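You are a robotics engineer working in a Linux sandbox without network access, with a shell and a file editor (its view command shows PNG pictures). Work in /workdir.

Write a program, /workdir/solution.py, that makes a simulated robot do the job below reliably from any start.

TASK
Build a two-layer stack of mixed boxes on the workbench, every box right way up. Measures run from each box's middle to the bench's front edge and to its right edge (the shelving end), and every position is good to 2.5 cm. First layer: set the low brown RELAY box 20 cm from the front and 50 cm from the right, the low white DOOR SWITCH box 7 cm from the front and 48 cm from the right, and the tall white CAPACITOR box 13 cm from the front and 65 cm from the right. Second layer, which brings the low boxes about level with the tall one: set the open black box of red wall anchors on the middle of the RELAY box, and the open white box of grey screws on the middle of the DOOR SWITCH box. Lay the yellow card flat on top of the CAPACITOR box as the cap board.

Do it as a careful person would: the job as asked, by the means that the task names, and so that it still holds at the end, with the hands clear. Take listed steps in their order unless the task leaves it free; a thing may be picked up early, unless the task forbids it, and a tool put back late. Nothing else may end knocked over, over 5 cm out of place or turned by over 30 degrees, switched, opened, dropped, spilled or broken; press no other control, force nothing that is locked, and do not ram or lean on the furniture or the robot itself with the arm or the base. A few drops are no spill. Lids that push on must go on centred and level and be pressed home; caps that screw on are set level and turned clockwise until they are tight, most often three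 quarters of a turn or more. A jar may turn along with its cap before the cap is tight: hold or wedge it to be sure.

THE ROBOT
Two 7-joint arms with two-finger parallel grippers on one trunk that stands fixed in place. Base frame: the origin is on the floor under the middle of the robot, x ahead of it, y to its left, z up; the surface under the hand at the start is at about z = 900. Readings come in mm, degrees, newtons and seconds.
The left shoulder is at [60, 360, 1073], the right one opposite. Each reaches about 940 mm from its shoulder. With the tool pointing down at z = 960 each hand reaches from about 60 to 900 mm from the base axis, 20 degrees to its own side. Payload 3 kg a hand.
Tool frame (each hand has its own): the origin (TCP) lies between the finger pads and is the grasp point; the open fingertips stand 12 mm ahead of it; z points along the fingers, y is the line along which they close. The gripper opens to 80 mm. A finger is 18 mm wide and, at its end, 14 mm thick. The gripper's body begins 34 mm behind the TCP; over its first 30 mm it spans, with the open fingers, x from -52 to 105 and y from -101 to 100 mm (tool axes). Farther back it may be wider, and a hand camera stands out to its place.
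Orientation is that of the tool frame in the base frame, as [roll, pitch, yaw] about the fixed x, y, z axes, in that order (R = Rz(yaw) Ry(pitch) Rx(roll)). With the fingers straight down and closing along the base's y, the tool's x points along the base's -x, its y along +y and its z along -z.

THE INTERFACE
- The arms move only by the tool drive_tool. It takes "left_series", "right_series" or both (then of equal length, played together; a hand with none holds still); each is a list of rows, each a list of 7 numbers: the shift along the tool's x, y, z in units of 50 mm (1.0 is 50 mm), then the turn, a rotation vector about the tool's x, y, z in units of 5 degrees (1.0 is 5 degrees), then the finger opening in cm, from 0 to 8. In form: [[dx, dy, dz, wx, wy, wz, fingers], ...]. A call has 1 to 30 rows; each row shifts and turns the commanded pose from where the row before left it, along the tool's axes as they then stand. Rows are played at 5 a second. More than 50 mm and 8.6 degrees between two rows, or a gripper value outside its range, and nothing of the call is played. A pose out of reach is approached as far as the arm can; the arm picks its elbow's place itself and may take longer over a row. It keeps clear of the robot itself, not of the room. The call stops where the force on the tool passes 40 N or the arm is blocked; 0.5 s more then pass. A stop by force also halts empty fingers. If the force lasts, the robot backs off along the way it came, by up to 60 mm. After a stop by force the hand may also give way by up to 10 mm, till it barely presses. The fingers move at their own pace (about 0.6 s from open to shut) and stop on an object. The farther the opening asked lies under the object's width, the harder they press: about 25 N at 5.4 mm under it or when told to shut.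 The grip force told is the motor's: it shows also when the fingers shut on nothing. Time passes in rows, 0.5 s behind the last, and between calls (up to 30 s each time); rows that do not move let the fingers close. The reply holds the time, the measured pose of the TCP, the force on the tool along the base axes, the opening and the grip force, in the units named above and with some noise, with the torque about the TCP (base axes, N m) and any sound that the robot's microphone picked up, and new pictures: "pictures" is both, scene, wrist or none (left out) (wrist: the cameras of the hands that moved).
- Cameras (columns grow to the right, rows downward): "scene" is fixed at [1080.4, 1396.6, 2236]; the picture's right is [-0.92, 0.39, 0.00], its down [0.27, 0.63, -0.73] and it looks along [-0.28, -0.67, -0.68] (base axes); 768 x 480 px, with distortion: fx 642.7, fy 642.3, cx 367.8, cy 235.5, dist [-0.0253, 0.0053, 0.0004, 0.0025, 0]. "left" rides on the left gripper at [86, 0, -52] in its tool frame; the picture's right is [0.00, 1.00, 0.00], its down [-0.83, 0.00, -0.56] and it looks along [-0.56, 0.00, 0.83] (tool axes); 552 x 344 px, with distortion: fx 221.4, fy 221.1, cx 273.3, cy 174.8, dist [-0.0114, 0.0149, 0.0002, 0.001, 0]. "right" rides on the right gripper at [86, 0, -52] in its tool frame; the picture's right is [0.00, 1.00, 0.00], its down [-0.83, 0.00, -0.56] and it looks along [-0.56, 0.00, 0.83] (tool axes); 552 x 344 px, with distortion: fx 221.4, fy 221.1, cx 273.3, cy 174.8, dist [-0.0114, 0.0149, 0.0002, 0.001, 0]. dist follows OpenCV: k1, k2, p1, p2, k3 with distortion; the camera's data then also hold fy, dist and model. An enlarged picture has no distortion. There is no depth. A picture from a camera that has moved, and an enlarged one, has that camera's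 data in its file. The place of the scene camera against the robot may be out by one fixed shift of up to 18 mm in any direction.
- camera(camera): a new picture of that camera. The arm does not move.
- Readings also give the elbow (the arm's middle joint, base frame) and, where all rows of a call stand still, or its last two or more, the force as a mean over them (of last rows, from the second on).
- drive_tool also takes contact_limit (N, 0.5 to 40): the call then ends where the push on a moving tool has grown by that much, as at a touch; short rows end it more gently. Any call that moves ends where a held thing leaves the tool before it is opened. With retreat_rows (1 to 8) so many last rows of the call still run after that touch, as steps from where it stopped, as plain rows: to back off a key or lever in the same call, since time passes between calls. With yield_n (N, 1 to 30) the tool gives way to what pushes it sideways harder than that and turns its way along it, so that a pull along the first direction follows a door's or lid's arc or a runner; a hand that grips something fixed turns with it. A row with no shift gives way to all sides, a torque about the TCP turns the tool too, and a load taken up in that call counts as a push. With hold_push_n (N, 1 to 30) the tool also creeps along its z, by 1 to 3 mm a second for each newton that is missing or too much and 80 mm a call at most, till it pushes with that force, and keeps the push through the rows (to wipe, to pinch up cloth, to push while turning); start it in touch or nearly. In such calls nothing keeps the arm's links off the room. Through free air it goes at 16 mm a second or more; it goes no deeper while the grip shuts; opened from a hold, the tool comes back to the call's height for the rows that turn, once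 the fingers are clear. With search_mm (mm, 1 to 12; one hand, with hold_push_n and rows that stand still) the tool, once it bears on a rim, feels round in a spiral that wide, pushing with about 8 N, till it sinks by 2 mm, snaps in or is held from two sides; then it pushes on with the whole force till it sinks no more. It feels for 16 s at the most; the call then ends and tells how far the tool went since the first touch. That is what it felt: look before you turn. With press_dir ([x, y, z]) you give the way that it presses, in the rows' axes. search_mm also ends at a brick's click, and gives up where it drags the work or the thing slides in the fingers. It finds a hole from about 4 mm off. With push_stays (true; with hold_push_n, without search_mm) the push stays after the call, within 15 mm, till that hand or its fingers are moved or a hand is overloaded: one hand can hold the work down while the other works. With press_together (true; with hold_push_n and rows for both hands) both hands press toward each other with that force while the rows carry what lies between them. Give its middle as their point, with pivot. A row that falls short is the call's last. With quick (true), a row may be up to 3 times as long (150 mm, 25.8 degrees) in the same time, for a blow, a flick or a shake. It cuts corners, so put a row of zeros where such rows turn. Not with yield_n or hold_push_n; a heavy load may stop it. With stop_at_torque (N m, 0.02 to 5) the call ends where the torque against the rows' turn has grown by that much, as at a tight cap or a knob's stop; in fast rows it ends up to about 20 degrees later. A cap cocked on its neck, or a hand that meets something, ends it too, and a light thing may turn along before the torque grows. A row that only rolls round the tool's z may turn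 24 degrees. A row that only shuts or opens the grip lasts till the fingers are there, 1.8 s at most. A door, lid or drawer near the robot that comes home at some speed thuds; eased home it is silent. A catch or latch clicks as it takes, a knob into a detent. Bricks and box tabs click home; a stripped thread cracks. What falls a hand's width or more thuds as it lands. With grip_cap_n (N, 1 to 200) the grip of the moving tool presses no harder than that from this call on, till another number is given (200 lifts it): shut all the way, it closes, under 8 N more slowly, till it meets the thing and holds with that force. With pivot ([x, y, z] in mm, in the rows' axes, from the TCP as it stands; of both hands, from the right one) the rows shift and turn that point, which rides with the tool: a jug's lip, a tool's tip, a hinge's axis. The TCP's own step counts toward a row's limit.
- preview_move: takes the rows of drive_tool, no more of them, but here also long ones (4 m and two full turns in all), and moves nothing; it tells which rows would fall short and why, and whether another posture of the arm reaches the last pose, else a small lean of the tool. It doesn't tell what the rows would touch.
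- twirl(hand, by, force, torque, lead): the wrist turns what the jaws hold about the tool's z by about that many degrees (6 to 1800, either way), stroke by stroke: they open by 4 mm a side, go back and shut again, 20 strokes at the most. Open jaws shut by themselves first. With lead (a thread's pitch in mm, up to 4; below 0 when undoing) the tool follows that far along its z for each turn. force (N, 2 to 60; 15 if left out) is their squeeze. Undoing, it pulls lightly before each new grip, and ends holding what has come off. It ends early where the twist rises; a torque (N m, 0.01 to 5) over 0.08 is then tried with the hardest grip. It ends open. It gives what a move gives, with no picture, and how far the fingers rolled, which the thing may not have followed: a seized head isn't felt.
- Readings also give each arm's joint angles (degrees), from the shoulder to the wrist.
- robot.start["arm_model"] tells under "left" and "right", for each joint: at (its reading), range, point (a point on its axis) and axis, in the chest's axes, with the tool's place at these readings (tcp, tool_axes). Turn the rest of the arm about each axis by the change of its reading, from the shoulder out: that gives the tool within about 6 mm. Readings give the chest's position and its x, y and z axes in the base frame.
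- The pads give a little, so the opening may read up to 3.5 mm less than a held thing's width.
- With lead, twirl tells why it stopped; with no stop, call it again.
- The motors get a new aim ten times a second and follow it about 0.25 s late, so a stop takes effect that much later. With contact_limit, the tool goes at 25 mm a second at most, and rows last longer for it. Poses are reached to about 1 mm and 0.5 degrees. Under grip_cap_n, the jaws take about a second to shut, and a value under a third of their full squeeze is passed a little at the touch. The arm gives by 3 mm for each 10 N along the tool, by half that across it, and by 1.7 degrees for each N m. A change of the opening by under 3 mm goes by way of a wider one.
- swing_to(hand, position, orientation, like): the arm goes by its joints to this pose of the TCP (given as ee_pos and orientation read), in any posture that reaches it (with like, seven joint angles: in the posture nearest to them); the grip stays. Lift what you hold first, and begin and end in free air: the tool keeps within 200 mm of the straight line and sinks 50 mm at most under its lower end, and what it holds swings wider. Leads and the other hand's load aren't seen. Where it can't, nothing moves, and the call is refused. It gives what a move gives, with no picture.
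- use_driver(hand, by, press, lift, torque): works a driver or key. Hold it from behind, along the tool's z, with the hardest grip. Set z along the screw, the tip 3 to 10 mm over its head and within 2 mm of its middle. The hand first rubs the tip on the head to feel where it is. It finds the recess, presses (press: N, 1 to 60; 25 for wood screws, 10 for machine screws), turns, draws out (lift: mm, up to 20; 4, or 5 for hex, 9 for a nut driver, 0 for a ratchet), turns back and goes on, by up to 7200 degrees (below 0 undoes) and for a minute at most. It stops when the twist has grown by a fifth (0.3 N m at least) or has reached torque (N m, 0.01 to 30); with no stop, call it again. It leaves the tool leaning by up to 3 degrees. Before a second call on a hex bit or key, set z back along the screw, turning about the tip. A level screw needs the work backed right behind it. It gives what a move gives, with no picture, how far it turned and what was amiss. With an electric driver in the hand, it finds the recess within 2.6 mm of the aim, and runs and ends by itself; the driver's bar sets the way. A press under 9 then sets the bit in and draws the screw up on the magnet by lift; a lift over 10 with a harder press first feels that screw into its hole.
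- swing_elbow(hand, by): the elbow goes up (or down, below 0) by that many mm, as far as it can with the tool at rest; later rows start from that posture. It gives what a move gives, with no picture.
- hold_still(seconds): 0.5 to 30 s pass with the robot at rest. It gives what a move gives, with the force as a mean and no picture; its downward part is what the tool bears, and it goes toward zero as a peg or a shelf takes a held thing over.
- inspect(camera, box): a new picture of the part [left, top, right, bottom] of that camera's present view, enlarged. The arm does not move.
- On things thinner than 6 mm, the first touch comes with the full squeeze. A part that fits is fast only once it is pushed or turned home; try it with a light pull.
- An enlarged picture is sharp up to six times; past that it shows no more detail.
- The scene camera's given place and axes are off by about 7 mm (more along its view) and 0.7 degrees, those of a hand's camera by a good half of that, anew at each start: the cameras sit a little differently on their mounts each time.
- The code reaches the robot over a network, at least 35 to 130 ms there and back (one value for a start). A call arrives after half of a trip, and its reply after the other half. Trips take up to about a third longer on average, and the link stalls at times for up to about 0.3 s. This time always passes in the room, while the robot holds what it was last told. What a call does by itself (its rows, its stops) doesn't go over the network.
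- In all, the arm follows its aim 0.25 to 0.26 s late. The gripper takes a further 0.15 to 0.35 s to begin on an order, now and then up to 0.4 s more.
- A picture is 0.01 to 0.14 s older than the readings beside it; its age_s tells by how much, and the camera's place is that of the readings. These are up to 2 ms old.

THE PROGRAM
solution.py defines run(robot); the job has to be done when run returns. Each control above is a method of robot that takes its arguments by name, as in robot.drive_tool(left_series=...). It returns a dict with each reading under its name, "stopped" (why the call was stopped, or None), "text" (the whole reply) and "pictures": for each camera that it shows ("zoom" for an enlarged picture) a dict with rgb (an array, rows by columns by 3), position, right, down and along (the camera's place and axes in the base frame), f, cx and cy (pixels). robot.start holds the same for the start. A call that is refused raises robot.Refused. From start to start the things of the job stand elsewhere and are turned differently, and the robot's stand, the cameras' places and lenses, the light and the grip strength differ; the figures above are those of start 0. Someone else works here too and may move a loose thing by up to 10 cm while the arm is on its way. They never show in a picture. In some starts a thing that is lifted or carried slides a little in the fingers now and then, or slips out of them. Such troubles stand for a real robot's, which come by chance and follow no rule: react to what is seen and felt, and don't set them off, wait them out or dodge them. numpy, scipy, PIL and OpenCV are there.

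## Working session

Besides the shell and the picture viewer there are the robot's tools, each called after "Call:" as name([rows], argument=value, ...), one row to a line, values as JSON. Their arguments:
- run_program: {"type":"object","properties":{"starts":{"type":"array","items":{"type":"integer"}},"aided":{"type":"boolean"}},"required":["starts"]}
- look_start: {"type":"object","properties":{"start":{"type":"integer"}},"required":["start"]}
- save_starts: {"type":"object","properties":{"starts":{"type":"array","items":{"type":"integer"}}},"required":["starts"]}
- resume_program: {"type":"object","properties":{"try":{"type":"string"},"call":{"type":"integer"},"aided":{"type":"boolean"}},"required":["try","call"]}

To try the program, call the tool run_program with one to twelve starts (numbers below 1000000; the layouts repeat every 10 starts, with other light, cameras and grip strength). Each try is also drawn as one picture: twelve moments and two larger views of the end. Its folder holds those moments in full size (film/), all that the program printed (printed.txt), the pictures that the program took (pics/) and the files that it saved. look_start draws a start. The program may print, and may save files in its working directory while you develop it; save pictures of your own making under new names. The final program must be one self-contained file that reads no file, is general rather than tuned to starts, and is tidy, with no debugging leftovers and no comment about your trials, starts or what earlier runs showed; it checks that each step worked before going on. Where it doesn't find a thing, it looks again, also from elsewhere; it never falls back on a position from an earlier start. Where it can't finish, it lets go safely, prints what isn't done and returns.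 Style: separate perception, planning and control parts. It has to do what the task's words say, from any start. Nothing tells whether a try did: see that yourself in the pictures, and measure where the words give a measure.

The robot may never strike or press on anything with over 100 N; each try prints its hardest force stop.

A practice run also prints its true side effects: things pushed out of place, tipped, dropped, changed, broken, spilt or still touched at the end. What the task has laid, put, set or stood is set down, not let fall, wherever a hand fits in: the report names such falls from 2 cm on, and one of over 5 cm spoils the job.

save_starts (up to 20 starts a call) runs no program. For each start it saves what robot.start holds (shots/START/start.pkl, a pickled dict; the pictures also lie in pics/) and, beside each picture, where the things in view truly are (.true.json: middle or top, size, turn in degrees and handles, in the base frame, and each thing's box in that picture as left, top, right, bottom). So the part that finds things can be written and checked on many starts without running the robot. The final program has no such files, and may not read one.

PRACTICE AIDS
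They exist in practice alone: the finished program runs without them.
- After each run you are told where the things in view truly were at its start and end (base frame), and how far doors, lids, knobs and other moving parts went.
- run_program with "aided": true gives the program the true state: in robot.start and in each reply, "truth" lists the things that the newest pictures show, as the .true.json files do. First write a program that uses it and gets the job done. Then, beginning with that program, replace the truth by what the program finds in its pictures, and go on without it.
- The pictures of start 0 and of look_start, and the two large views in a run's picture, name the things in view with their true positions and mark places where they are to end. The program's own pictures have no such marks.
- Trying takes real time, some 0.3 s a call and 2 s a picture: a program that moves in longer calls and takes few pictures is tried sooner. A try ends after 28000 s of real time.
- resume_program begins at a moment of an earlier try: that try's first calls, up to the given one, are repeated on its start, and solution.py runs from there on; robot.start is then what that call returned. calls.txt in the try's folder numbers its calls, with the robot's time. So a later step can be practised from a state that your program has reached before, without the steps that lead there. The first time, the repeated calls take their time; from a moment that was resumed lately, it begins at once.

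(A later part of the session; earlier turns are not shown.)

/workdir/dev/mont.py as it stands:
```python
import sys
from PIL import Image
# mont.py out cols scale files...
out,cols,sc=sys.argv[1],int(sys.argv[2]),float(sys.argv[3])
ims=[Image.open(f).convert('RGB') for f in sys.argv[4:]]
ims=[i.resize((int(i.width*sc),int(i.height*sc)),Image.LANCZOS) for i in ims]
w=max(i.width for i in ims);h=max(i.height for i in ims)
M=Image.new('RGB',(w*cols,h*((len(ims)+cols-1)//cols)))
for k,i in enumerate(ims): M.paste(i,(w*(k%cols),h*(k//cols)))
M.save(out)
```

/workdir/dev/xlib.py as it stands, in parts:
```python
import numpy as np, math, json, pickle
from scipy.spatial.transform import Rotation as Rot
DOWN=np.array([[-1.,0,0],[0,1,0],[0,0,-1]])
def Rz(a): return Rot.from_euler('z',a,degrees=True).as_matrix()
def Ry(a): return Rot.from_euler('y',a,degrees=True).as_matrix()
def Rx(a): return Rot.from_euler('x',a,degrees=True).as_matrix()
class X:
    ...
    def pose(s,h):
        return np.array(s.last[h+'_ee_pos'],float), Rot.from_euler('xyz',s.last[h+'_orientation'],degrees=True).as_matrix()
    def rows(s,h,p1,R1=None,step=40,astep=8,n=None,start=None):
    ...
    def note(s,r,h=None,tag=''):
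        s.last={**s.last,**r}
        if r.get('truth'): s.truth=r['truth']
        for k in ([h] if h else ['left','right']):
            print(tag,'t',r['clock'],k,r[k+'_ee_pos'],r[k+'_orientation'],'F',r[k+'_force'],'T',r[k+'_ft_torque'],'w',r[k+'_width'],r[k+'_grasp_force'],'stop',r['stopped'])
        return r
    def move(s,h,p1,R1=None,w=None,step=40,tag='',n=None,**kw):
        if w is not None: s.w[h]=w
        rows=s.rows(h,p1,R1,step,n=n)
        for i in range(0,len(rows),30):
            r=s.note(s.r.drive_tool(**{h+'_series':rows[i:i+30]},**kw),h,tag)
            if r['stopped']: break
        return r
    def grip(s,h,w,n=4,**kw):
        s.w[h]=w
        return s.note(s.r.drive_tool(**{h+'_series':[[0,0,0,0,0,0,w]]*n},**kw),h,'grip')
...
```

```bash
cd /workdir; python3 - <<'EOF'
s=open('dev/xlib.py').read()
s=s.replace("import numpy as np, math, json, pickle","import numpy as np, math, json, pickle\n_log=open('log.txt','w')\ndef print(*a):\n    _log.write(' '.join(map(str,a))+'\\n'); _log.flush()")
s=s.replace("'stop',r['stopped'])","'stop',(r['stopped'] or '')[:60])")
s+='''    def move2(s,pl,Rl,pr,Rr,step=40,tag='',**kw):
        n=max(len(s.rows('left',pl,Rl,step)),len(s.rows('right',pr,Rr,step)))
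        a=s.rows('left',pl,Rl,n=n);b=s.rows('right',pr,Rr,n=n)
        return s.note(s.r.drive_tool(left_series=a,right_series=b,**kw),None,tag)
    def find(s,name,size=None):
        t=s.r.camera(camera='scene')['truth']
        for o in t:
            if o['name']==name and (size is None or o['size'][2]==size):
                print('   ',name,o['centre'],o['yaw'],o['tilt'])
                return np.array(o['centre']),o['yaw']
'''
open('dev/xlib.py','w').write(s)
EOF
cat > dev/e3.py <<'EOF'
def carry(x,h,half,goal,al,zt,F):
    c,yaw=x.find('parts box',h)
    Rl=Rx(-al)@Rz(-90)@DOWN; Rr=Rx(al)@Rz(90)@DOWN
    x.w={'left':6,'right':6}
    def at(c,gap,z): return [c[0],c[1]+half+12+gap,z],Rl,[c[0],c[1]-half-12-gap,z],Rr
    x.move2(*at(c,20,1150),tag='over')
    x.move2(*at(c,20,900+h+45),tag='hover',pictures='wrist')
    c,yaw=x.find('parts box',h)
    x.move2(*at(c,20,900+h+45),tag='hover')
    x.move2(*at(c,20,zt),tag='down',contact_limit=5)
    x.move2(*at(c,4,zt),tag='in',contact_limit=5)
    still=[[0,0,0,0,0,0,6]]*8
    x.note(x.r.drive_tool(left_series=still,right_series=still,hold_push_n=F,press_together=True),None,'squeeze')
    def rel(d,step,tag,**kw):
        pl,_=x.pose('left');pr,_=x.pose('right')
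        return x.move2(pl+d,None,pr+d,None,step=step,tag=tag,hold_push_n=F,press_together=True,**kw)
    rel(np.array([0,0,12]),4,'lift')
    x.note(x.r.hold_still(seconds=1),None,'still')
    c,yaw=x.find('parts box',h)
    r=rel(np.array([goal[0]-c[0],goal[1]-c[1],0]),15,'carry',pictures='wrist')
    x.find('parts box',h)
    rel(np.array([0,0,-12]),4,'lower')
    x.find('parts box',h)
    pl,_=x.pose('left');pr,_=x.pose('right')
    x.move2(pl+[0,12,0],None,pr-[0,12,0],None,step=6,tag='open')
    pl,_=x.pose('left');pr,_=x.pose('right')
    x.move2(pl+[0,0,130],None,pr+[0,0,130],None,tag='up')
    x.find('parts box',h)
def pick(x,h,name,R,goal,top):
    c,yaw=x.find(name)
    x.w[h]=8
    x.move(h,[c[0],c[1],1100],R)
    x.move(h,[c[0],c[1],1000],R,pictures='wrist')
    c,yaw=x.find(name)
    x.move(h,[c[0],c[1],1000],R)
    x.move(h,[c[0],c[1],938],R,contact_limit=4,tag='down',pictures='wrist')
    x.grip(h,0,n=5)
    x.find(name)
    x.move(h,[c[0],c[1],960],R,tag='lift')
    x.note(x.r.hold_still(seconds=1),h,'still')
    x.find(name)
    x.move(h,[c[0],c[1],1060],R,tag='lift')
    x.move(h,[goal[0],goal[1],1060],DOWN,tag='carry',pictures='wrist')
    x.find(name)
    x.move(h,[goal[0],goal[1],top+30],DOWN,contact_limit=4,tag='down')
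    x.grip(h,8,n=5)
    x.move(h,[goal[0],goal[1],1150],DOWN,pictures='wrist')
    x.find(name)
def run(robot):
    import time; t0=time.time()
    x=X(robot)
    carry(x,70,75,(643,-40),20,955,12)
    carry(x,60,95,(508,-60),15,950,12)
    carry(x,110,60,(570,113),25,1000,12)
    x.move('right',[550,-330,1150],DOWN)
    pick(x,'left','box of wall anchors',Ry(-8)@DOWN,(643,-40),970)
    x.move('left',[550,330,1150],DOWN)
    pick(x,'right','box of wood screws',DOWN,(508,-60),960)
    print('real',time.time()-t0)
EOF
cat dev/xlib.py dev/e3.py > solution.py
```

```text
(no output)
```

Call:
run_program(starts=[0], aided=true)

```text
start 0: the program ran to its end; ended at 115 s after 92 calls; force stops 1, the hardest at 40 N; side effects: none; picture: runs/004_start0/film.png
truly, at the start (base frame, mm): parts box middle [800.0, -50.0, 935.0], turned -90.0 degrees; workbench front top [570.0, 150.0, 900.0], turned -90.0 degrees; parts box middle [510.0, -230.0, 930.0], turned -90.0 degrees; parts box middle [586.0, 256.0, 955.0], turned 0.0 degrees; box of wall anchors middle [820.0, 234.0, 926.0], turned 0.0 degrees; box of wood screws middle [703.0, -254.0, 926.0], turned 0.0 degrees; index card middle [587.0, 463.0, 901.0], turned 1.0 degrees; case screw middle [765.0, -405.0, 921.0], turned -90.0 degrees; case screw middle [765.0, -421.0, 921.0], turned -90.0 degrees; case screw middle [785.0, -413.0, 921.0], turned -90.0 degrees; steel parts dish middle [775.0, -420.0, 915.0], turned -90.0 degrees; case screw middle [785.0, -429.0, 921.0], turned -90.0 degrees
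truly, at the end (base frame, mm): parts box middle [644.0, -38.0, 935.0], turned -91.0 degrees; workbench front top [570.0, 150.0, 900.0], turned -90.0 degrees; parts box middle [508.0, -59.0, 930.0], turned -90.0 degrees; parts box middle [571.0, 113.0, 955.0], turned 0.0 degrees; box of wall anchors middle [632.0, -17.0, 995.0], turned -18.0 degrees; box of wood screws middle [508.0, -60.0, 986.0], turned 0.0 degrees; index card middle [587.0, 463.0, 901.0], turned 1.0 degrees; power dial middle [924.0, 296.0, 1098.0], turned to 120.0 degrees (shut 0.0, open 120.0); time dial middle [924.0, 296.0, 1018.0], turned to 0.0 degrees (shut 0.0, open 300.0); stop button middle [929.0, 318.0, 954.0], slid to -0.0 (shut 0.0, open 2.0); start button middle [929.0, 274.0, 954.0], slid to -0.0 (shut 0.0, open 2.0); crumpled foil wrapper middle [902.0, 200.0, 911.0]; microwave door middle [928.0, 544.0, 1056.0], turned to 0.0 degrees (shut 0.0, open 112.0); tape scrap middle [926.0, 318.0, 901.0], its own corners [[925.0, 336.0, 900.0], [917.0, 302.0, 900.0], [926.0, 300.0, 900.0], [934.0, 334.0, 900.0]], 100% lying open
truly, parts that move: power dial turns from 0 (shut) to 120 (open) degrees: 120 at the start, 120 to 120 on the way, 120 at the end; third roller wheel turns from 0 (shut) to 360 (open) degrees: -0.1 at the start, -0.1 to -0.1 on the way, -0.1 at the end; time dial turns from 0 (shut) to 300 (open) degrees: 0 at the start, 0 to 0 on the way, 0 at the end; start button slides from 0 (shut) to 2 (open) mm: -0 at the start, -0 to -0 on the way, -0 at the end; stop button slides from 0 (shut) to 2 (open) mm: -0 at the start, -0 to -0 on the way, -0 at the end; microwave door turns from 0 (shut) to 112 (open) degrees: 0 at the start, 0 to 0 on the way, 0 at the end
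```

```bash
cd /workdir; d=$(ls -d runs/* | tail -1); ls $d; cat $d/log.txt | grep -v '^over\|^hover\|^up' | sed 's/ T \[[^]]*\]//; s/ stop $//; s/, /,/g'
```

```text
calls.txt
film
film.png
log.txt
pics
printed.txt
solution.py
    parts box [800.0,-50.0,935.0] -90.0 0
    parts box [800.0,-50.0,935.0] -90.0 0
down t 8.9 left [800.9,57.1,955.6] [179.7,20.3,90.1] F [-0.2,0.1,-0.9] w 60.1 0.1
down t 8.9 right [800.2,-157.0,955.1] [179.9,20.0,-90.1] F [0.4,-0.5,-0.5] w 59.6 0.1
in t 10.1 left [798.9,40.5,953.8] [-180.0,19.6,90.2] F [1.3,-0.3,-0.2] w 60.1 0.1
in t 10.1 right [800.8,-140.8,954.3] [-179.7,19.8,-89.5] F [-0.3,-0.3,0.1] w 59.6 0.2
squeeze t 12.3 left [801.6,36.2,954.2] [179.9,19.2,90.3] F [-0.3,12.1,-0.1] w 60.1 0.1
squeeze t 12.3 right [801.4,-136.4,955.2] [-179.8,19.7,-89.7] F [0.4,-11.8,-0.7] w 59.6 0.4
lift t 13.4 left [801.4,36.2,965.4] [179.9,19.1,90.2] F [0.0,11.8,-0.2] w 60.1 0.4
lift t 13.4 right [801.1,-136.4,966.5] [-179.8,19.7,-89.8] F [1.2,-11.5,-0.8] w 59.6 0.2
still t 15.0 left [801.4,36.2,965.7] [179.9,19.2,90.2] F [0.3,11.1,-1.3] w 60.1 0.3
still t 15.0 right [801.0,-136.4,966.6] [-179.8,19.7,-89.8] F [0.7,-11.8,-0.6] w 59.6 0.1
    parts box [799.0,-50.0,941.0] -90.0 6
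carry t 17.8 left [644.9,45.8,966.1] [179.8,19.3,90.3] F [0.6,12.6,-1.6] w 60.1 0.0
carry t 17.8 right [645.0,-126.6,966.4] [-179.7,19.8,-89.7] F [-0.7,-12.1,0.0] w 59.6 0.0
    parts box [646.0,-40.0,935.0] -90.0 0
lower t 19.1 left [645.2,46.3,954.3] [180.0,19.3,90.3] F [-0.3,13.0,0.4] w 60.1 0.0
lower t 19.1 right [645.3,-126.8,953.8] [-179.8,19.8,-89.8] F [-0.1,-12.3,-1.1] w 59.6 0.1
    parts box [646.0,-40.0,935.0] -90.0 0
open t 20.4 left [643.0,51.8,954.3] [179.9,19.7,90.2] F [0.8,0.8,0.9] w 60.1 0.0
open t 20.4 right [644.2,-133.0,954.3] [-179.9,20.1,-89.7] F [-0.3,-0.1,-0.5] w 59.6 0.0
    parts box [645.0,-40.0,935.0] -90.0 0
    parts box [510.0,-230.0,930.0] -90.0 0
    parts box [510.0,-230.0,930.0] -90.0 0
down t 28.9 left [510.3,-102.9,950.2] [179.8,14.8,90.0] F [-0.1,-0.3,-0.7] w 60.1 0.0
down t 28.9 right [510.5,-356.5,950.2] [-179.9,15.2,-89.8] F [-0.6,0.0,0.6] w 59.6 0.1
in t 30.1 left [509.8,-119.4,950.0] [179.8,14.8,90.0] F [-0.8,0.7,-0.1] w 60.1 0.1
in t 30.1 right [510.0,-341.3,950.1] [-179.8,15.2,-89.8] F [-0.5,0.0,-0.2] w 59.6 0.0
squeeze t 32.3 left [512.0,-124.7,949.2] [-179.9,14.6,90.1] F [0.2,13.7,0.3] w 60.1 0.1
squeeze t 32.3 right [510.1,-335.4,950.7] [-179.8,14.6,-90.0] F [0.2,-11.8,0.7] w 59.6 0.0
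lift t 33.5 left [512.0,-124.6,960.9] [-179.9,14.6,90.1] F [1.0,11.5,0.8] w 60.1 0.0
lift t 33.5 right [510.5,-335.3,962.2] [-179.7,14.6,-90.0] F [-0.6,-10.8,-0.7] w 59.6 0.1
still t 35.0 left [512.0,-124.6,960.9] [-179.9,14.7,90.1] F [0.2,12.3,1.0] w 60.1 0.0
still t 35.0 right [510.5,-335.3,962.2] [-179.7,14.6,-90.0] F [0.2,-10.8,-0.9] w 59.6 0.3
    parts box [509.0,-230.0,930.0] -90.0 0
carry t 38.1 left [510.0,46.0,962.2] [-180.0,14.9,90.0] F [0.1,6.8,0.5] w 60.1 0.1
carry t 38.1 right [509.3,-165.6,962.9] [-179.8,14.5,-89.9] F [-0.4,-7.7,0.2] w 59.6 0.0
    parts box [508.0,-60.0,930.0] -90.0 0
lower t 39.5 left [510.9,46.8,953.5] [-179.9,15.0,90.0] F [0.0,3.4,-0.3] w 60.1 0.2 stop stopped in row 3 (left hand): the force on the tool passed i
lower t 39.5 right [509.9,-165.6,954.0] [-179.9,14.7,-90.0] F [0.6,-3.5,-1.4] w 59.6 0.0 stop stopped in row 3 (left hand): the force on the tool passed i
    parts box [508.0,-59.0,930.0] -90.0 0
open t 40.5 left [509.9,57.8,954.2] [-180.0,15.1,90.1] F [-0.7,1.0,-0.3] w 60.1 0.0
open t 40.5 right [510.0,-177.2,954.1] [-179.9,14.9,-89.9] F [-0.6,-0.8,-0.7] w 59.6 0.0
    parts box [508.0,-59.0,930.0] -90.0 0
    parts box [586.0,256.0,955.0] 0.0 0
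    parts box [586.0,256.0,955.0] 0.0 0
down t 49.4 left [586.1,348.2,1000.5] [-179.9,24.7,90.3] F [-0.1,-1.1,-0.1] w 60.1 0.0
down t 49.4 right [586.5,163.7,1001.4] [179.9,25.0,-90.1] F [0.1,0.5,0.7] w 59.6 0.0
in t 50.6 left [586.6,332.8,999.8] [179.7,25.3,89.7] F [0.4,0.3,0.2] w 60.1 0.1
in t 50.6 right [585.8,179.9,999.9] [179.9,25.0,-90.1] F [0.9,-0.9,-0.3] w 59.6 0.1
squeeze t 52.8 left [586.6,328.5,1000.1] [179.6,25.0,89.8] F [-0.3,12.8,-0.4] w 60.1 0.1
squeeze t 52.8 right [588.2,184.0,998.2] [179.8,24.7,-90.2] F [0.7,-12.3,1.5] w 59.6 0.1
lift t 54.0 left [586.6,328.7,1011.8] [179.7,25.0,89.8] F [0.2,11.7,0.0] w 60.1 0.1
lift t 54.0 right [587.8,184.1,1010.3] [179.8,24.6,-90.2] F [0.1,-13.6,-0.5] w 59.6 0.1
still t 55.5 left [586.5,328.7,1011.9] [179.7,25.0,89.8] F [-0.2,13.0,-0.1] w 60.1 0.0
still t 55.5 right [587.8,184.1,1010.7] [179.8,24.6,-90.2] F [0.0,-12.9,-0.9] w 59.6 0.0
    parts box [586.0,256.0,955.0] 0.0 0
carry t 58.2 left [569.7,186.5,1011.9] [179.8,25.2,89.8] F [0.0,2.8,0.9] w 60.1 0.1
carry t 58.2 right [570.0,40.2,1010.3] [179.9,25.1,-90.1] F [0.1,-0.7,0.3] w 59.6 0.0
    parts box [571.0,113.0,955.0] 0.0 0
lower t 59.5 left [570.8,186.0,1001.1] [179.7,25.1,89.8] F [-0.3,10.9,0.1] w 60.1 0.0
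lower t 59.5 right [571.6,40.9,998.1] [179.8,24.8,-90.2] F [0.4,-9.9,0.9] w 59.6 0.0
    parts box [571.0,113.0,955.0] 0.0 0
open t 60.5 left [570.4,194.2,999.6] [179.8,25.3,89.7] F [-0.2,-0.7,0.6] w 60.1 0.1
open t 60.5 right [569.7,33.1,997.8] [179.9,25.0,-90.0] F [0.2,-0.2,0.5] w 59.6 0.1
    parts box [571.0,113.0,955.0] 0.0 0
 t 65.1 right [551.3,-330.6,1152.3] [-179.8,0.3,-179.6] F [0.2,-0.3,0.2] w 59.6 0.0
    box of wall anchors [820.0,234.0,926.0] 0.0 0
 t 68.1 left [820.2,235.6,1100.4] [-179.9,7.6,-179.8] F [-0.5,0.6,1.0] w 79.9 0.2
 t 69.3 left [821.2,233.6,999.3] [179.8,8.3,-180.0] F [0.0,0.1,0.1] w 79.9 0.0
    box of wall anchors [820.0,234.0,926.0] 0.0 0
 t 70.1 left [820.2,234.5,999.0] [179.8,8.3,-180.0] F [-0.2,-0.2,-0.8] w 79.9 0.0
down t 73.2 left [819.2,233.9,939.2] [-179.8,8.0,-180.0] F [-0.1,0.0,-0.1] w 79.9 0.1
grip t 75.1 left [819.5,233.9,939.5] [-180.0,7.7,180.0] F [0.8,0.3,1.8] w 67.1 25.3
    box of wall anchors [820.0,234.0,926.0] 0.0 0
lift t 76.1 left [819.7,233.8,958.8] [-179.8,7.9,-180.0] F [0.1,0.2,-5.1] w 67.1 25.4
still t 77.7 left [820.1,233.9,959.1] [-179.8,7.9,-180.0] F [0.5,-0.9,-5.0] w 67.1 25.4
    box of wall anchors [821.0,234.0,946.0] 0.0 0
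lift t 79.1 left [819.3,234.4,1060.8] [-179.8,7.9,-180.0] F [0.4,-0.4,-4.0] w 67.1 25.5
carry t 81.4 left [642.9,-39.4,1057.7] [-180.0,0.1,179.7] F [0.4,-0.3,-5.5] w 67.1 25.0
    box of wall anchors [642.0,-39.0,1044.0] 0.0 8
down t 84.1 left [642.0,-39.4,1016.0] [-180.0,0.0,-179.8] F [0.1,0.1,-5.7] w 67.1 24.7 stop stopped in row 2 (left hand): the force on the tool changed 
grip t 86.1 left [641.9,-39.4,1016.2] [-180.0,0.0,-179.8] F [-0.2,0.0,0.4] w 80.2 0.0
 t 87.5 left [642.7,-40.5,1149.8] [-180.0,0.0,-179.8] F [0.8,-0.9,-1.5] w 80.2 0.0
    box of wall anchors [638.0,-40.0,996.0] 0.0 0
 t 90.9 left [552.8,328.9,1151.1] [180.0,0.0,179.6] F [-0.7,0.2,-0.5] w 80.2 0.0
    box of wood screws [703.0,-254.0,926.0] 0.0 0
 t 93.3 right [701.9,-256.0,1100.2] [-179.8,-0.1,-179.9] F [-0.3,0.3,-0.4] w 80.0 0.0
 t 94.6 right [704.3,-252.3,999.4] [179.8,-0.1,179.7] F [0.6,1.0,-0.6] w 80.0 0.1
    box of wood screws [703.0,-254.0,926.0] 0.0 0
 t 96.2 right [703.3,-253.9,1000.0] [179.8,0.0,-179.8] F [0.2,-0.4,-0.5] w 80.0 0.0
down t 99.3 right [702.7,-253.2,937.8] [180.0,0.3,-179.8] F [0.8,-1.6,-0.4] w 80.0 0.0
grip t 101.6 right [702.7,-253.7,938.1] [-179.8,0.2,-179.8] F [-0.9,-0.6,-0.3] w 66.8 25.5
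    box of wood screws [703.0,-254.0,926.0] 0.0 0
lift t 102.6 right [702.4,-253.9,959.6] [-180.0,-0.2,179.6] F [0.4,0.0,-5.0] w 66.8 25.1
still t 104.2 right [702.7,-253.8,959.4] [180.0,-0.2,179.7] F [0.7,0.5,-5.4] w 66.8 24.9
    box of wood screws [703.0,-254.0,947.0] 0.0 1
lift t 105.4 right [702.2,-254.7,1060.8] [179.9,-0.1,-179.9] F [0.0,0.2,-5.7] w 66.8 25.4
carry t 107.4 right [508.5,-60.1,1058.2] [-180.0,0.2,180.0] F [0.9,-0.6,-5.5] w 66.8 24.7
    box of wood screws [509.0,-60.0,1046.0] 0.0 0
down t 110.9 right [507.9,-59.8,998.0] [-180.0,0.2,180.0] F [-0.6,-1.1,-5.5] w 66.8 25.5 stop stopped in row 2 (right hand): the force on the tool changed
grip t 113.3 right [508.0,-59.9,998.1] [-180.0,0.2,180.0] F [0.2,0.9,0.3] w 80.0 0.1
 t 114.6 right [508.8,-59.8,1151.7] [-179.9,-0.1,180.0] F [-0.2,0.4,0.6] w 80.0 0.0
    box of wood screws [508.0,-60.0,986.0] 0.0 0
real 160.65672183036804
```

```bash
cd /workdir; d=runs/004_start0; ls $d/film; ls $d/pics/*.png | sed 's/.*\///' | tr '\n' ' '; sed -n 24,34p $d/calls.txt
```

```text
00_0s.png
01_12s.png
02_22s.png
03_32s.png
04_42s.png
05_53s.png
06_62s.png
07_75s.png
08_87s.png
09_95s.png
10_107s.png
11_115s.png
000_left.png 000_right.png 000_scene.png 001_scene.png 003_left.png 003_right.png 004_scene.png 012_scene.png 013_left.png 013_right.png 014_scene.png 016_scene.png 019_scene.png 020_scene.png 022_left.png 022_right.png 023_scene.png 031_scene.png 032_left.png 032_right.png 033_scene.png 035_scene.png 038_scene.png 039_scene.png 041_left.png 041_right.png 042_scene.png 050_scene.png 051_left.png 051_right.png 052_scene.png 054_scene.png 057_scene.png 059_scene.png 061_left.png 062_scene.png 064_left.png 067_scene.png 070_scene.png 072_left.png 073_scene.png 076_left.png 078_scene.png 080_scene.png 082_right.png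 083_scene.png 085_right.png 088_scene.png 091_scene.png 093_right.png 094_scene.png 098_right.png 099_scene.png 24 28.9 s drive_tool
25 30.1 s drive_tool
26 32.3 s drive_tool
27 33.5 s drive_tool
28 35.0 s hold_still
29 35.1 s camera
30 38.1 s drive_tool
31 38.2 s camera
32 39.5 s drive_tool
33 39.5 s camera
34 40.5 s drive_tool
```

View /workdir/runs/004_start0/film.png

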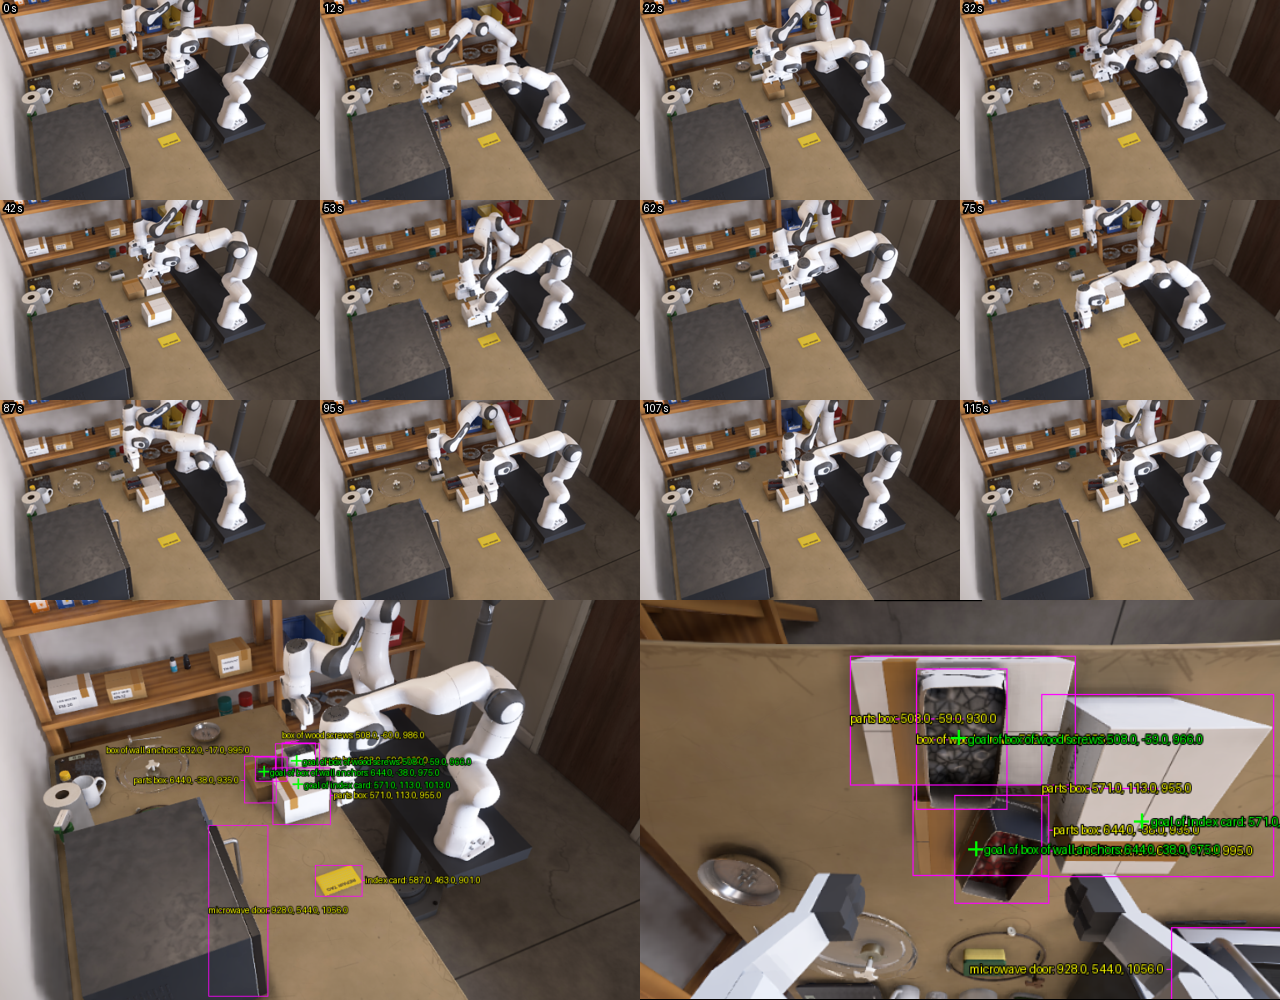

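```bash
cd /workdir; d=runs/004_start0; grep -n -B3 -A3 'passed' $d/log.txt | cut -c1-200 | sed -n 2,5p; python3 dev/mont.py /tmp/m0.png 3 0.9 $d/pics/032_left.png $d/pics/032_right.png $d/pics/003_left.png $d/pics/061_left.png $d/pics/064_left.png $d/pics/082_right.png; python3 -c "
from PIL import Image
a=Image.open('/tmp/m0.png'); b=Image.open('$d/pics/033_scene.png').crop((280,100,480,300)).resize((600,600),Image.LANCZOS); c=Image.open('$d/pics/035_scene.png').crop((280,100,480,300)).resize((600,600),Image.LANCZOS)
M=Image.new('RGB',(a.width,a.height+450)); M.paste(a,(0,0)); M.paste(b.crop((0,100,600,550)),(0,a.height)); M.paste(c.crop((0,100,600,550)),(620,a.height)); M.save('/tmp/m0.png')"
```

```text
51-carry t 38.1 right [509.3, -165.6, 962.9] [-179.8, 14.5, -89.9] F [-0.4, -7.7, 0.2] T [-0.05, 0.04, 0.11] w 59.6 0.0 stop 
52-    parts box [508.0, -60.0, 930.0] -90.0 0
53:lower t 39.5 left [510.9, 46.8, 953.5] [-179.9, 15.0, 90.0] F [0.0, 3.4, -0.3] T [0.07, -0.03, -0.06] w 60.1 0.2 stop stopped in row 3 (left hand): the force on the tool passed i
54:lower t 39.5 right [509.9, -165.6, 954.0] [-179.9, 14.7, -90.0] F [0.6, -3.5, -1.4] T [-0.01, 0.0, 0.0] w 59.6 0.0 stop stopped in row 3 (left hand): the force on the tool passed i
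```

View /tmp/m0.png

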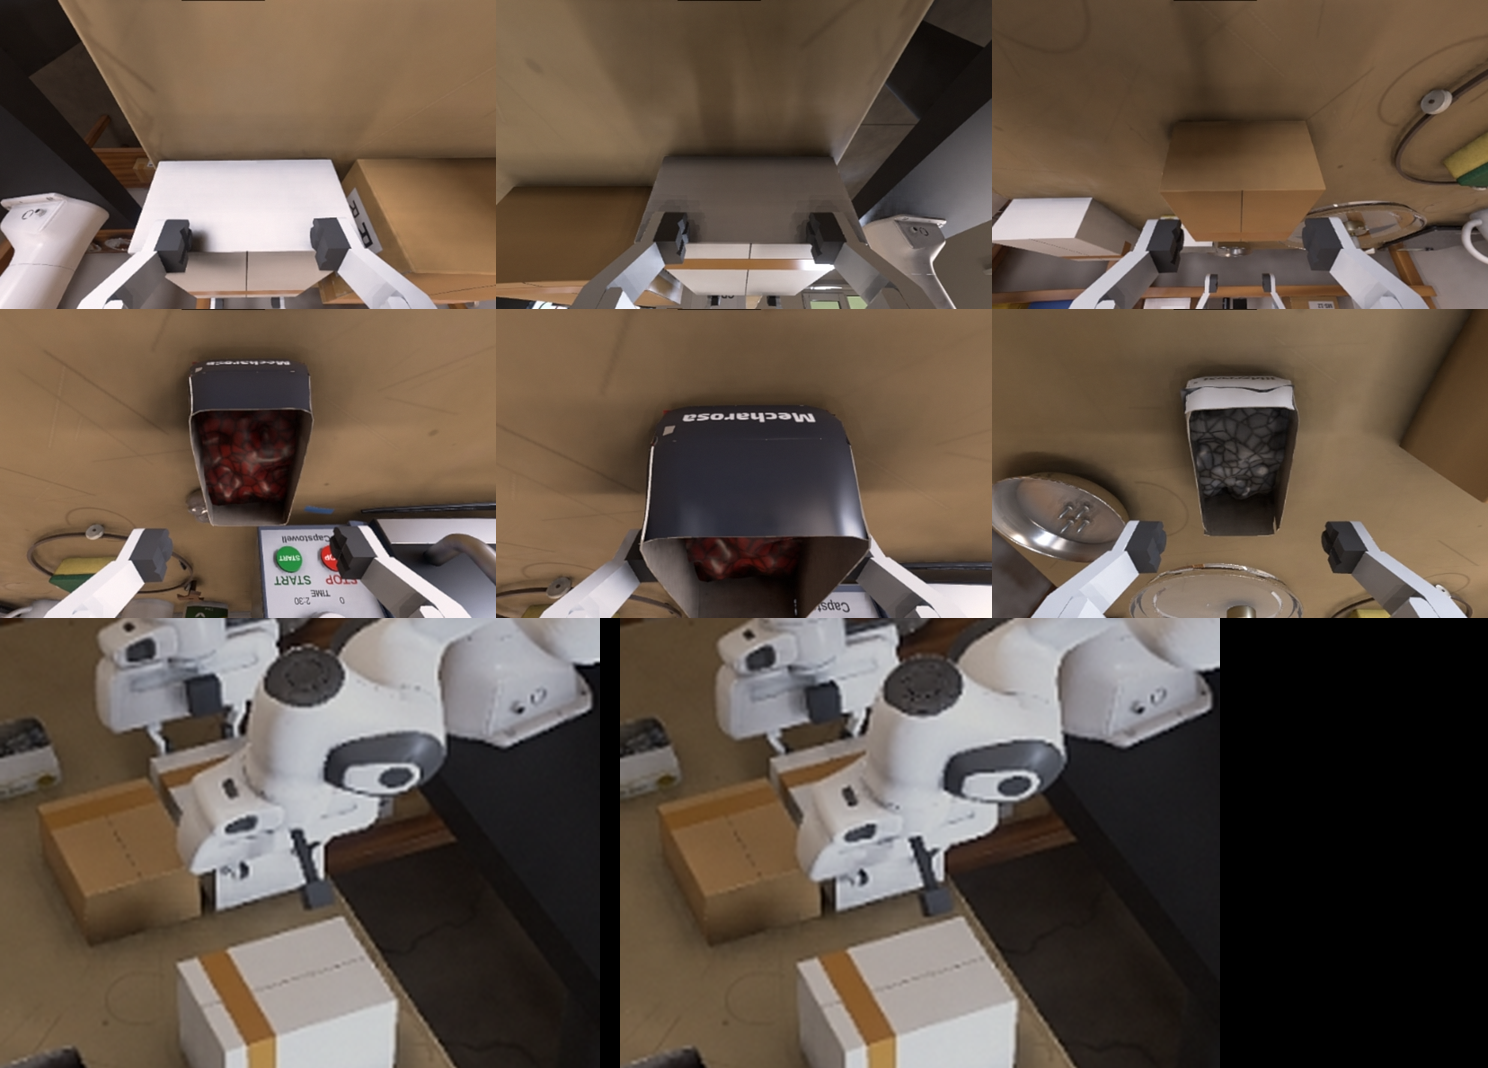

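```bash
cd /workdir; cat > dev/ov.py <<'EOF'
import pickle,json,numpy as np,cv2,sys
def proj(p,P):
    R=np.array([p['right'],p['down'],p['along']]);c=(P-p['position'])@R.T
    x=c[:,0]/c[:,2];y=c[:,1]/c[:,2];r=x*x+y*y;k=p['dist'];s=1+k[0]*r+k[1]*r*r
    return np.stack([p['f']*(x*s+2*k[2]*x*y+k[3]*(r+2*x*x))+p['cx'],p['fy']*(y*s+k[2]*(r+2*y*y)+2*k[3]*x*y)+p['cy']],1),c[:,2]
boxes=[((488,900),(778,1300),(0,310)),((440,490),(895,925),(50,260)),((0,800),(-30,-15),(0,500))]
tiles=[]
for i,cam,crop in((5,'scene',(0,80,400,480)),(3,'scene',(368,80,768,480)),(6,'scene',(368,0,768,400)),(2,'scene',(0,0,400,400)),(4,'scene',(368,0,768,400)),(3,'scene',(0,80,400,480))):
    s=pickle.load(open(f'shots/{i}/start.pkl','rb'));p=s['pictures'][cam]
    t=[o for o in json.load(open(f'shots/{i}/pics/000_scene.true.json'))['things'] if o['name'].startswith('work')][0]['top']
    o=np.array([t[0]-130,t[1]-690,900]);im=p['rgb'].copy()
    for b in boxes:
        for ax in range(3):
            for a in (0,1):
                for c in (0,1):
                    P=np.zeros((30,3));r=[k for k in range(3) if k!=ax]
                    P[:,ax]=np.linspace(*b[ax],30);P[:,r[0]]=b[r[0]][a];P[:,r[1]]=b[r[1]][c]
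                    uv,z=proj(p,P+o);uv=uv[(z>50)&(abs(uv)<1200).all(1)]
                    if len(uv)>1: cv2.polylines(im,[uv.round().astype(np.int32)],False,(0,255,0),1)
    tiles.append(im[crop[1]:crop[3],crop[0]:crop[2]])
cv2.imwrite('/tmp/m0.png',np.vstack([np.hstack(tiles[:3]),np.hstack(tiles[3:])])[...,::-1])
EOF
python3 dev/ov.py
```

```text
(no output)
```

View /tmp/m0.png

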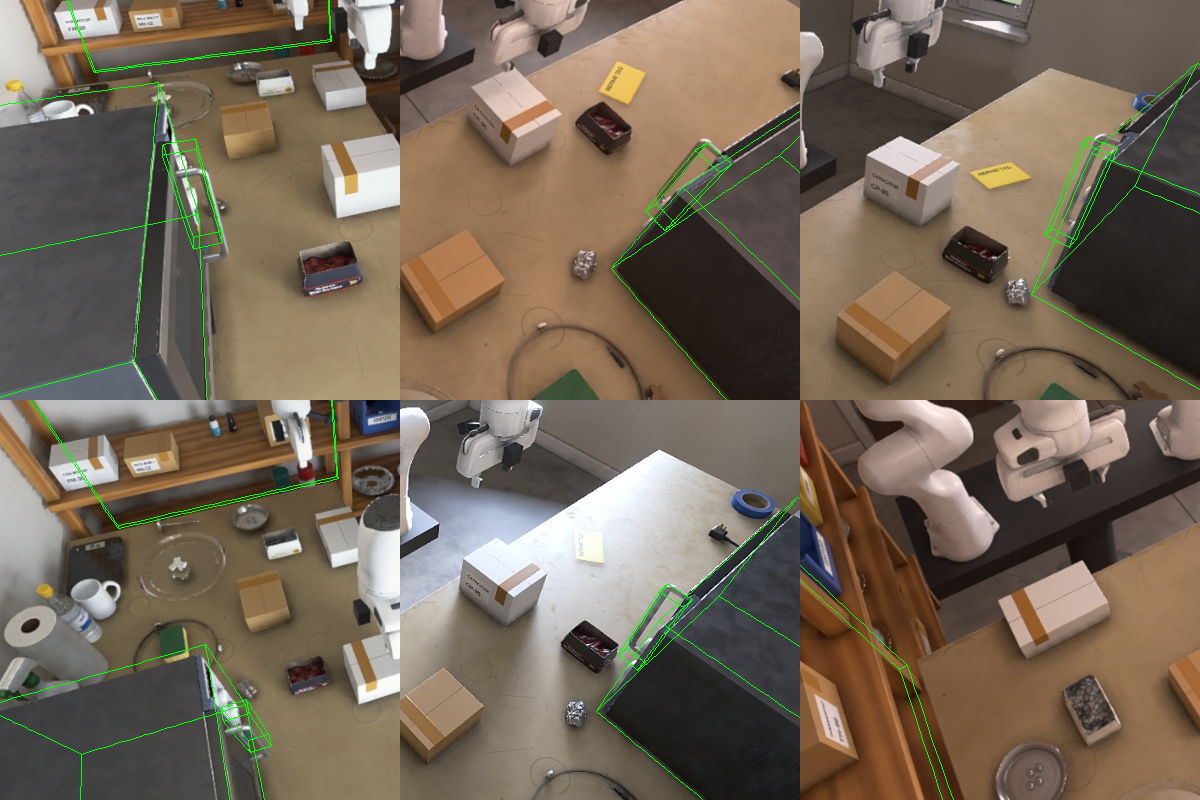

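```bash
mkdir -p /workdir/dev/parts; cd /workdir/dev/parts; cat > 00_head.py <<'EOF'
"""Builds a two-layer stack of mixed boxes on the workbench.

The closed boxes are wider than a gripper opens, so they are slid to their places, between
both hands or, where only one fits, in front of one. The open boxes and the card are
gripped from above. After every move the bench is looked over again, and whatever is not
yet right is done next, in the task's order.

Lengths are in mm, angles in degrees and forces in N; places are in the robot's base frame.
"""
import itertools
import math
from dataclasses import dataclass, field, replace

import cv2
import numpy as np
from scipy.spatial.transform import Rotation

# ======================================================================================
# The job
# ======================================================================================

RELAY, DOOR_SWITCH, CAPACITOR = "RELAY box", "DOOR SWITCH box", "CAPACITOR box"
ANCHORS, SCREWS, CARD = "box of wall anchors", "box of screws", "yellow card"

# Length, width and height.
SIZES = {
    RELAY: (150, 120, 70),
    DOOR_SWITCH: (190, 120, 60),
    CAPACITOR: (165, 120, 110),
    ANCHORS: (112, 72, 52),
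    SCREWS: (112, 72, 52),
    CARD: (127, 76, 2),
}

# Distance from the front edge, from the right edge, and the turn that lets all three fit.
FIRST_LAYER = {RELAY: (200, 500, 90), DOOR_SWITCH: (70, 480, 90), CAPACITOR: (130, 650, 0)}

# Aiming this little off the measures keeps the boxes from rubbing on each other.
ELBOW_ROOM = {RELAY: (4, -1), DOOR_SWITCH: (-1, -1), CAPACITOR: (0, 3)}

# What goes on top of what.
SECOND_LAYER = {ANCHORS: RELAY, SCREWS: DOOR_SWITCH, CARD: CAPACITOR}

TOLERANCE = 25.0
HANDS = ("left", "right")


class Trouble(Exception):
    """A step did not go as planned."""

EOF
cat > 10_geometry.py <<'EOF'

# ======================================================================================
# Geometry
# ======================================================================================

UP = np.array([0.0, 0.0, 1.0])
FINGERS_DOWN = np.diag([-1.0, 1.0, -1.0])


def wrap(angle, period=360.0):
    return (angle + period / 2) % period - period / 2


def heading(angle):
    return np.array([math.cos(math.radians(angle)), math.sin(math.radians(angle)), 0.0])


def turn(axis, angle):
    return Rotation.from_rotvec(np.asarray(axis, float) * angle, degrees=True).as_matrix()


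def lattice(xs, ys, zs):
    return np.stack(np.meshgrid(xs, ys, zs, indexing="ij"), -1).reshape(-1, 3).astype(float)


@dataclass(frozen=True)
class Block:
    """An upright cuboid: the middle of its foot, the heading of its length, and its size."""

    x: float
    y: float
    z: float
    yaw: float
    size: tuple

    @property
    def foot(self):
        return np.array([self.x, self.y, self.z])

    @property
    def top(self):
        return self.z + self.size[2]

    @property
    def axes(self):
        return np.stack([heading(self.yaw), heading(self.yaw + 90), UP], 1)

    def to_base(self, local):
        return np.asarray(local, float) @ self.axes.T + self.foot

    def to_local(self, points):
        return (points - self.foot) @ self.axes

    def at(self, point):
        return replace(self, x=float(point[0]), y=float(point[1]))

    def towards(self, other, part):
        return replace(self, **{key: (1 - part) * getattr(self, key) + part * getattr(other, key)
                                for key in ("x", "y", "z", "yaw")})

    def apart(self, other):
        return math.hypot(self.x - other.x, self.y - other.y)

    def distance(self, points):
        """Signed distance of points from the surface."""
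        half = np.array(self.size) / 2
        beyond = np.abs(self.to_local(points) - half * UP) - half
        return np.linalg.norm(np.maximum(beyond, 0), axis=-1) + np.minimum(beyond.max(-1), 0)

    def gap(self, other):
        """Room between the two outlines seen from above; negative where they overlap."""
        a, b = self.axes[:2, :2], other.axes[:2, :2]
        normals = np.hstack([a, b]).T
        reach = np.abs(normals @ a) @ self.size[:2] + np.abs(normals @ b) @ other.size[:2]
        return float((np.abs(normals @ (self.foot - other.foot)[:2]) - reach / 2).max())

    def clearance(self, other):
        return max(self.gap(other), self.z - other.top, other.z - self.top)


@dataclass(frozen=True)
class Bench:
    """The bench top: its front right corner and the heading from its front to its back."""

    x: float
    y: float
    z: float
    yaw: float

    def point(self, front, right):
        corner = np.array([self.x, self.y, self.z])
        return corner + front * heading(self.yaw) + right * heading(self.yaw + 90)

    def measures(self, points):
        """Distances of points from the front edge and from the right edge."""
        offset = points - self.point(0, 0)
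        return offset @ heading(self.yaw), offset @ heading(self.yaw + 90)

    def block(self, front, right, height):
        """The block between pairs of distances from the front, the right and the top."""
        x, y, _ = self.point(np.mean(front), np.mean(right))
        size = (np.ptp(front), np.ptp(right), np.ptp(height))
        return Block(x, y, self.z + height[0], self.yaw, size)


@dataclass
class Scene:
    bench: Bench
    things: dict = field(default_factory=dict)


# A tool pose is an array [x, y, z, spin, tilt x, tilt y]: the hand, fingers down, is spun
# about the vertical and then tilted about a level axis. Poses blend linearly, and a spin
# kept within the hand's range never winds the wrist up.
SPIN_RANGE = {"left": (-180.0, 75.0), "right": (-75.0, 180.0)}


def axes_of(pose):
    return turn([pose[4], pose[5], 0], 1) @ turn(UP, pose[3]) @ FINGERS_DOWN


def pose_of(hand, position, axes):
    normal = np.cross(-UP, axes[:, 2])
    lean = math.degrees(math.atan2(np.linalg.norm(normal), -axes[2, 2]))
    tilt = normal * lean / max(np.linalg.norm(normal), 1e-9)
    spun = turn(tilt, -1) @ axes @ FINGERS_DOWN
    middle = np.mean(SPIN_RANGE[hand])
    spin = middle + wrap(math.degrees(math.atan2(spun[1, 0], spun[0, 0])) - middle)
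    return np.array([*position, spin, tilt[0], tilt[1]])


def shifted(pose, offset):
    return pose + np.r_[offset, 0, 0, 0]


def at_height(pose, z):
    return shifted(pose, UP * (z - pose[2]))


def carried(pose, start, end):
    """The pose that goes along with a block that moves from start to end."""
    angle = end.yaw - start.yaw
    tilt = turn(UP, angle)[:2, :2] @ pose[4:]
    return np.r_[end.to_base(start.to_local(pose[:3])), pose[3] + angle, tilt]


def stages(start, end, step=20.0):
    """Blocks along the straight way from start to end, both included."""
    way = np.linalg.norm(end.foot - start.foot) + 2 * abs(end.yaw - start.yaw)
    return [start.towards(end, part) for part in np.linspace(0, 1, 2 + int(way / step))]

EOF
cat > 30_planning.py <<'EOF'

# ======================================================================================
# Planning
# ======================================================================================

SHOULDERS = {"left": np.array([60.0, 360.0, 1073.0]), "right": np.array([60.0, -360.0, 1073.0])}
WRIST_BEHIND, WRIST_ASIDE, ARM_LENGTH = 207.0, 88.0, 700.0
FULL_OPENING = 80.0
FINGERTIP = 12.0
CLUTTER_HEIGHT = 30.0
TRAVEL_HEIGHT = 200.0
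STAND_OFF = 16.0

# The shelving, the microwave and its handle, as distances from the bench's front edge,
# right edge and top.
FURNITURE = (
    ((-900, 900), (-400, -15), (-900, 1100)),
    ((482, 900), (775, 1310), (0, 320)),
    ((436, 490), (895, 950), (45, 270)),
)


def shell(xs, ys, zs, step=11.0):
    """Points over the surface of a cuboid."""
    ranges = [np.linspace(a, b, 2 + int(abs(b - a) / step)) for a, b in (xs, ys, zs)]
    points = lattice(*ranges)
    return points[((points == points.min(0)) | (points == points.max(0))).any(1)]


def rings(radius, zs):
    return np.array([radius * heading(a) + z * UP for a in range(0, 360, 15) for z in zs])


# The palm, the block on its back, the camera and the wrist, in the tool frame.
HAND_BODY = np.vstack([
    shell((-20, 20), (-101, 100), (-98, -34), 15),
    shell((-52, -26), (-15, 15), (-85, -38)),
    shell((68, 107), (-15, 15), (-75, -36)),
    rings(88, (-108, -145)),
    rings(65, (-180, -230)),
])


def finger_points(opening, side):
    inner = opening / 2
    points = np.vstack([shell((-9, 9), (inner, inner + 14), (-10, FINGERTIP), 5),
                        shell((-10, 10), (inner + 8, inner + 26), (-34, -16), 7)])
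    return points * [1, side, 1]


def hand_points(opening):
    return np.vstack([finger_points(opening, 1), finger_points(opening, -1), HAND_BODY])


def wrist_of(pose):
    return pose[:3] - WRIST_BEHIND * axes_of(pose)[:, 2]


def in_reach(hand, pose):
    along = axes_of(pose)[:, 2]
    arm = wrist_of(pose) - SHOULDERS[hand]
    stretch = math.hypot(np.linalg.norm(np.cross(arm, along)) - WRIST_ASIDE, arm @ along)
    return stretch <= ARM_LENGTH and SPIN_RANGE[hand][0] <= pose[3] <= SPIN_RANGE[hand][1]


def overhead(hand, pose, z):
    """The pose raised to z, and drawn toward the shoulder if the arm is too short up there."""
    pose = at_height(pose, max(z, pose[2]))
    inward = (SHOULDERS[hand] - pose[:3]) * [1, 1, 0]
    for part in np.linspace(0, 0.2, 21):
        if in_reach(hand, shifted(pose, part * inward)):
            return shifted(pose, part * inward)
    return pose


def goal_of(name, scene):
    """Where a thing belongs, turned as little as can be from how it stands."""
    thing = scene.things[name]
    if name in FIRST_LAYER:
        front, right, yaw = FIRST_LAYER[name]
        x, y, z = scene.bench.point(*np.add((front, right), ELBOW_ROOM[name]))
        yaw += scene.bench.yaw
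    else:
        base = scene.things[SECOND_LAYER[name]]
        x, y, z, yaw = base.x, base.y, base.top, base.yaw
    return Block(x, y, z, thing.yaw + wrap(yaw - thing.yaw, 180), thing.size)


@dataclass
class Contact:
    """One hand with both fingertips against a side of a box."""

    hand: str
    outward: float
    way_in: list
    start: np.ndarray
    end: np.ndarray


@dataclass
class Slide:
    name: str
    start: Block
    end: Block
    opening: float
    contacts: list


@dataclass
class Transfer:
    name: str
    hand: str
    way_in: list
    pick: np.ndarray
    carry: list
    place: np.ndarray


class Planner:
    """Finds moves that are within reach and keep clear of everything in a scene."""

    def __init__(self, scene):
        self.scene = scene
        self.bench = scene.bench
        self.furniture = [self.bench.block(*span) for span in FURNITURE]

    def obstacles(self, name):
        """All that stands still while a thing moves; what lies on the thing goes with it."""
        moving = self.scene.things[name]
        return self.furniture + [
            block for other, block in self.scene.things.items()
            if other != name and not (block.z > moving.top - 5 and block.gap(moving) < 0)]

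    @staticmethod
    def is_clear(points, poses, obstacles, margin):
        """Whether tool points keep the margin from the obstacles all along a way."""
        cloud = [points @ axes_of(poses[0]).T + poses[0][:3]]
        for a, b in zip(poses, poses[1:]):
            count = 1 + int((np.linalg.norm((b - a)[:3]) + 2 * np.linalg.norm((b - a)[3:])) / 18)
            cloud += [points @ axes_of(p).T + p[:3] for p in np.linspace(a, b, count + 1)[1:]]
        cloud = np.vstack(cloud)
        return all(block.distance(cloud[cloud[:, 2] < block.top + margin]).min(initial=margin)
                   >= margin for block in obstacles)

    def way_in(self, hand, pose, hover_z):
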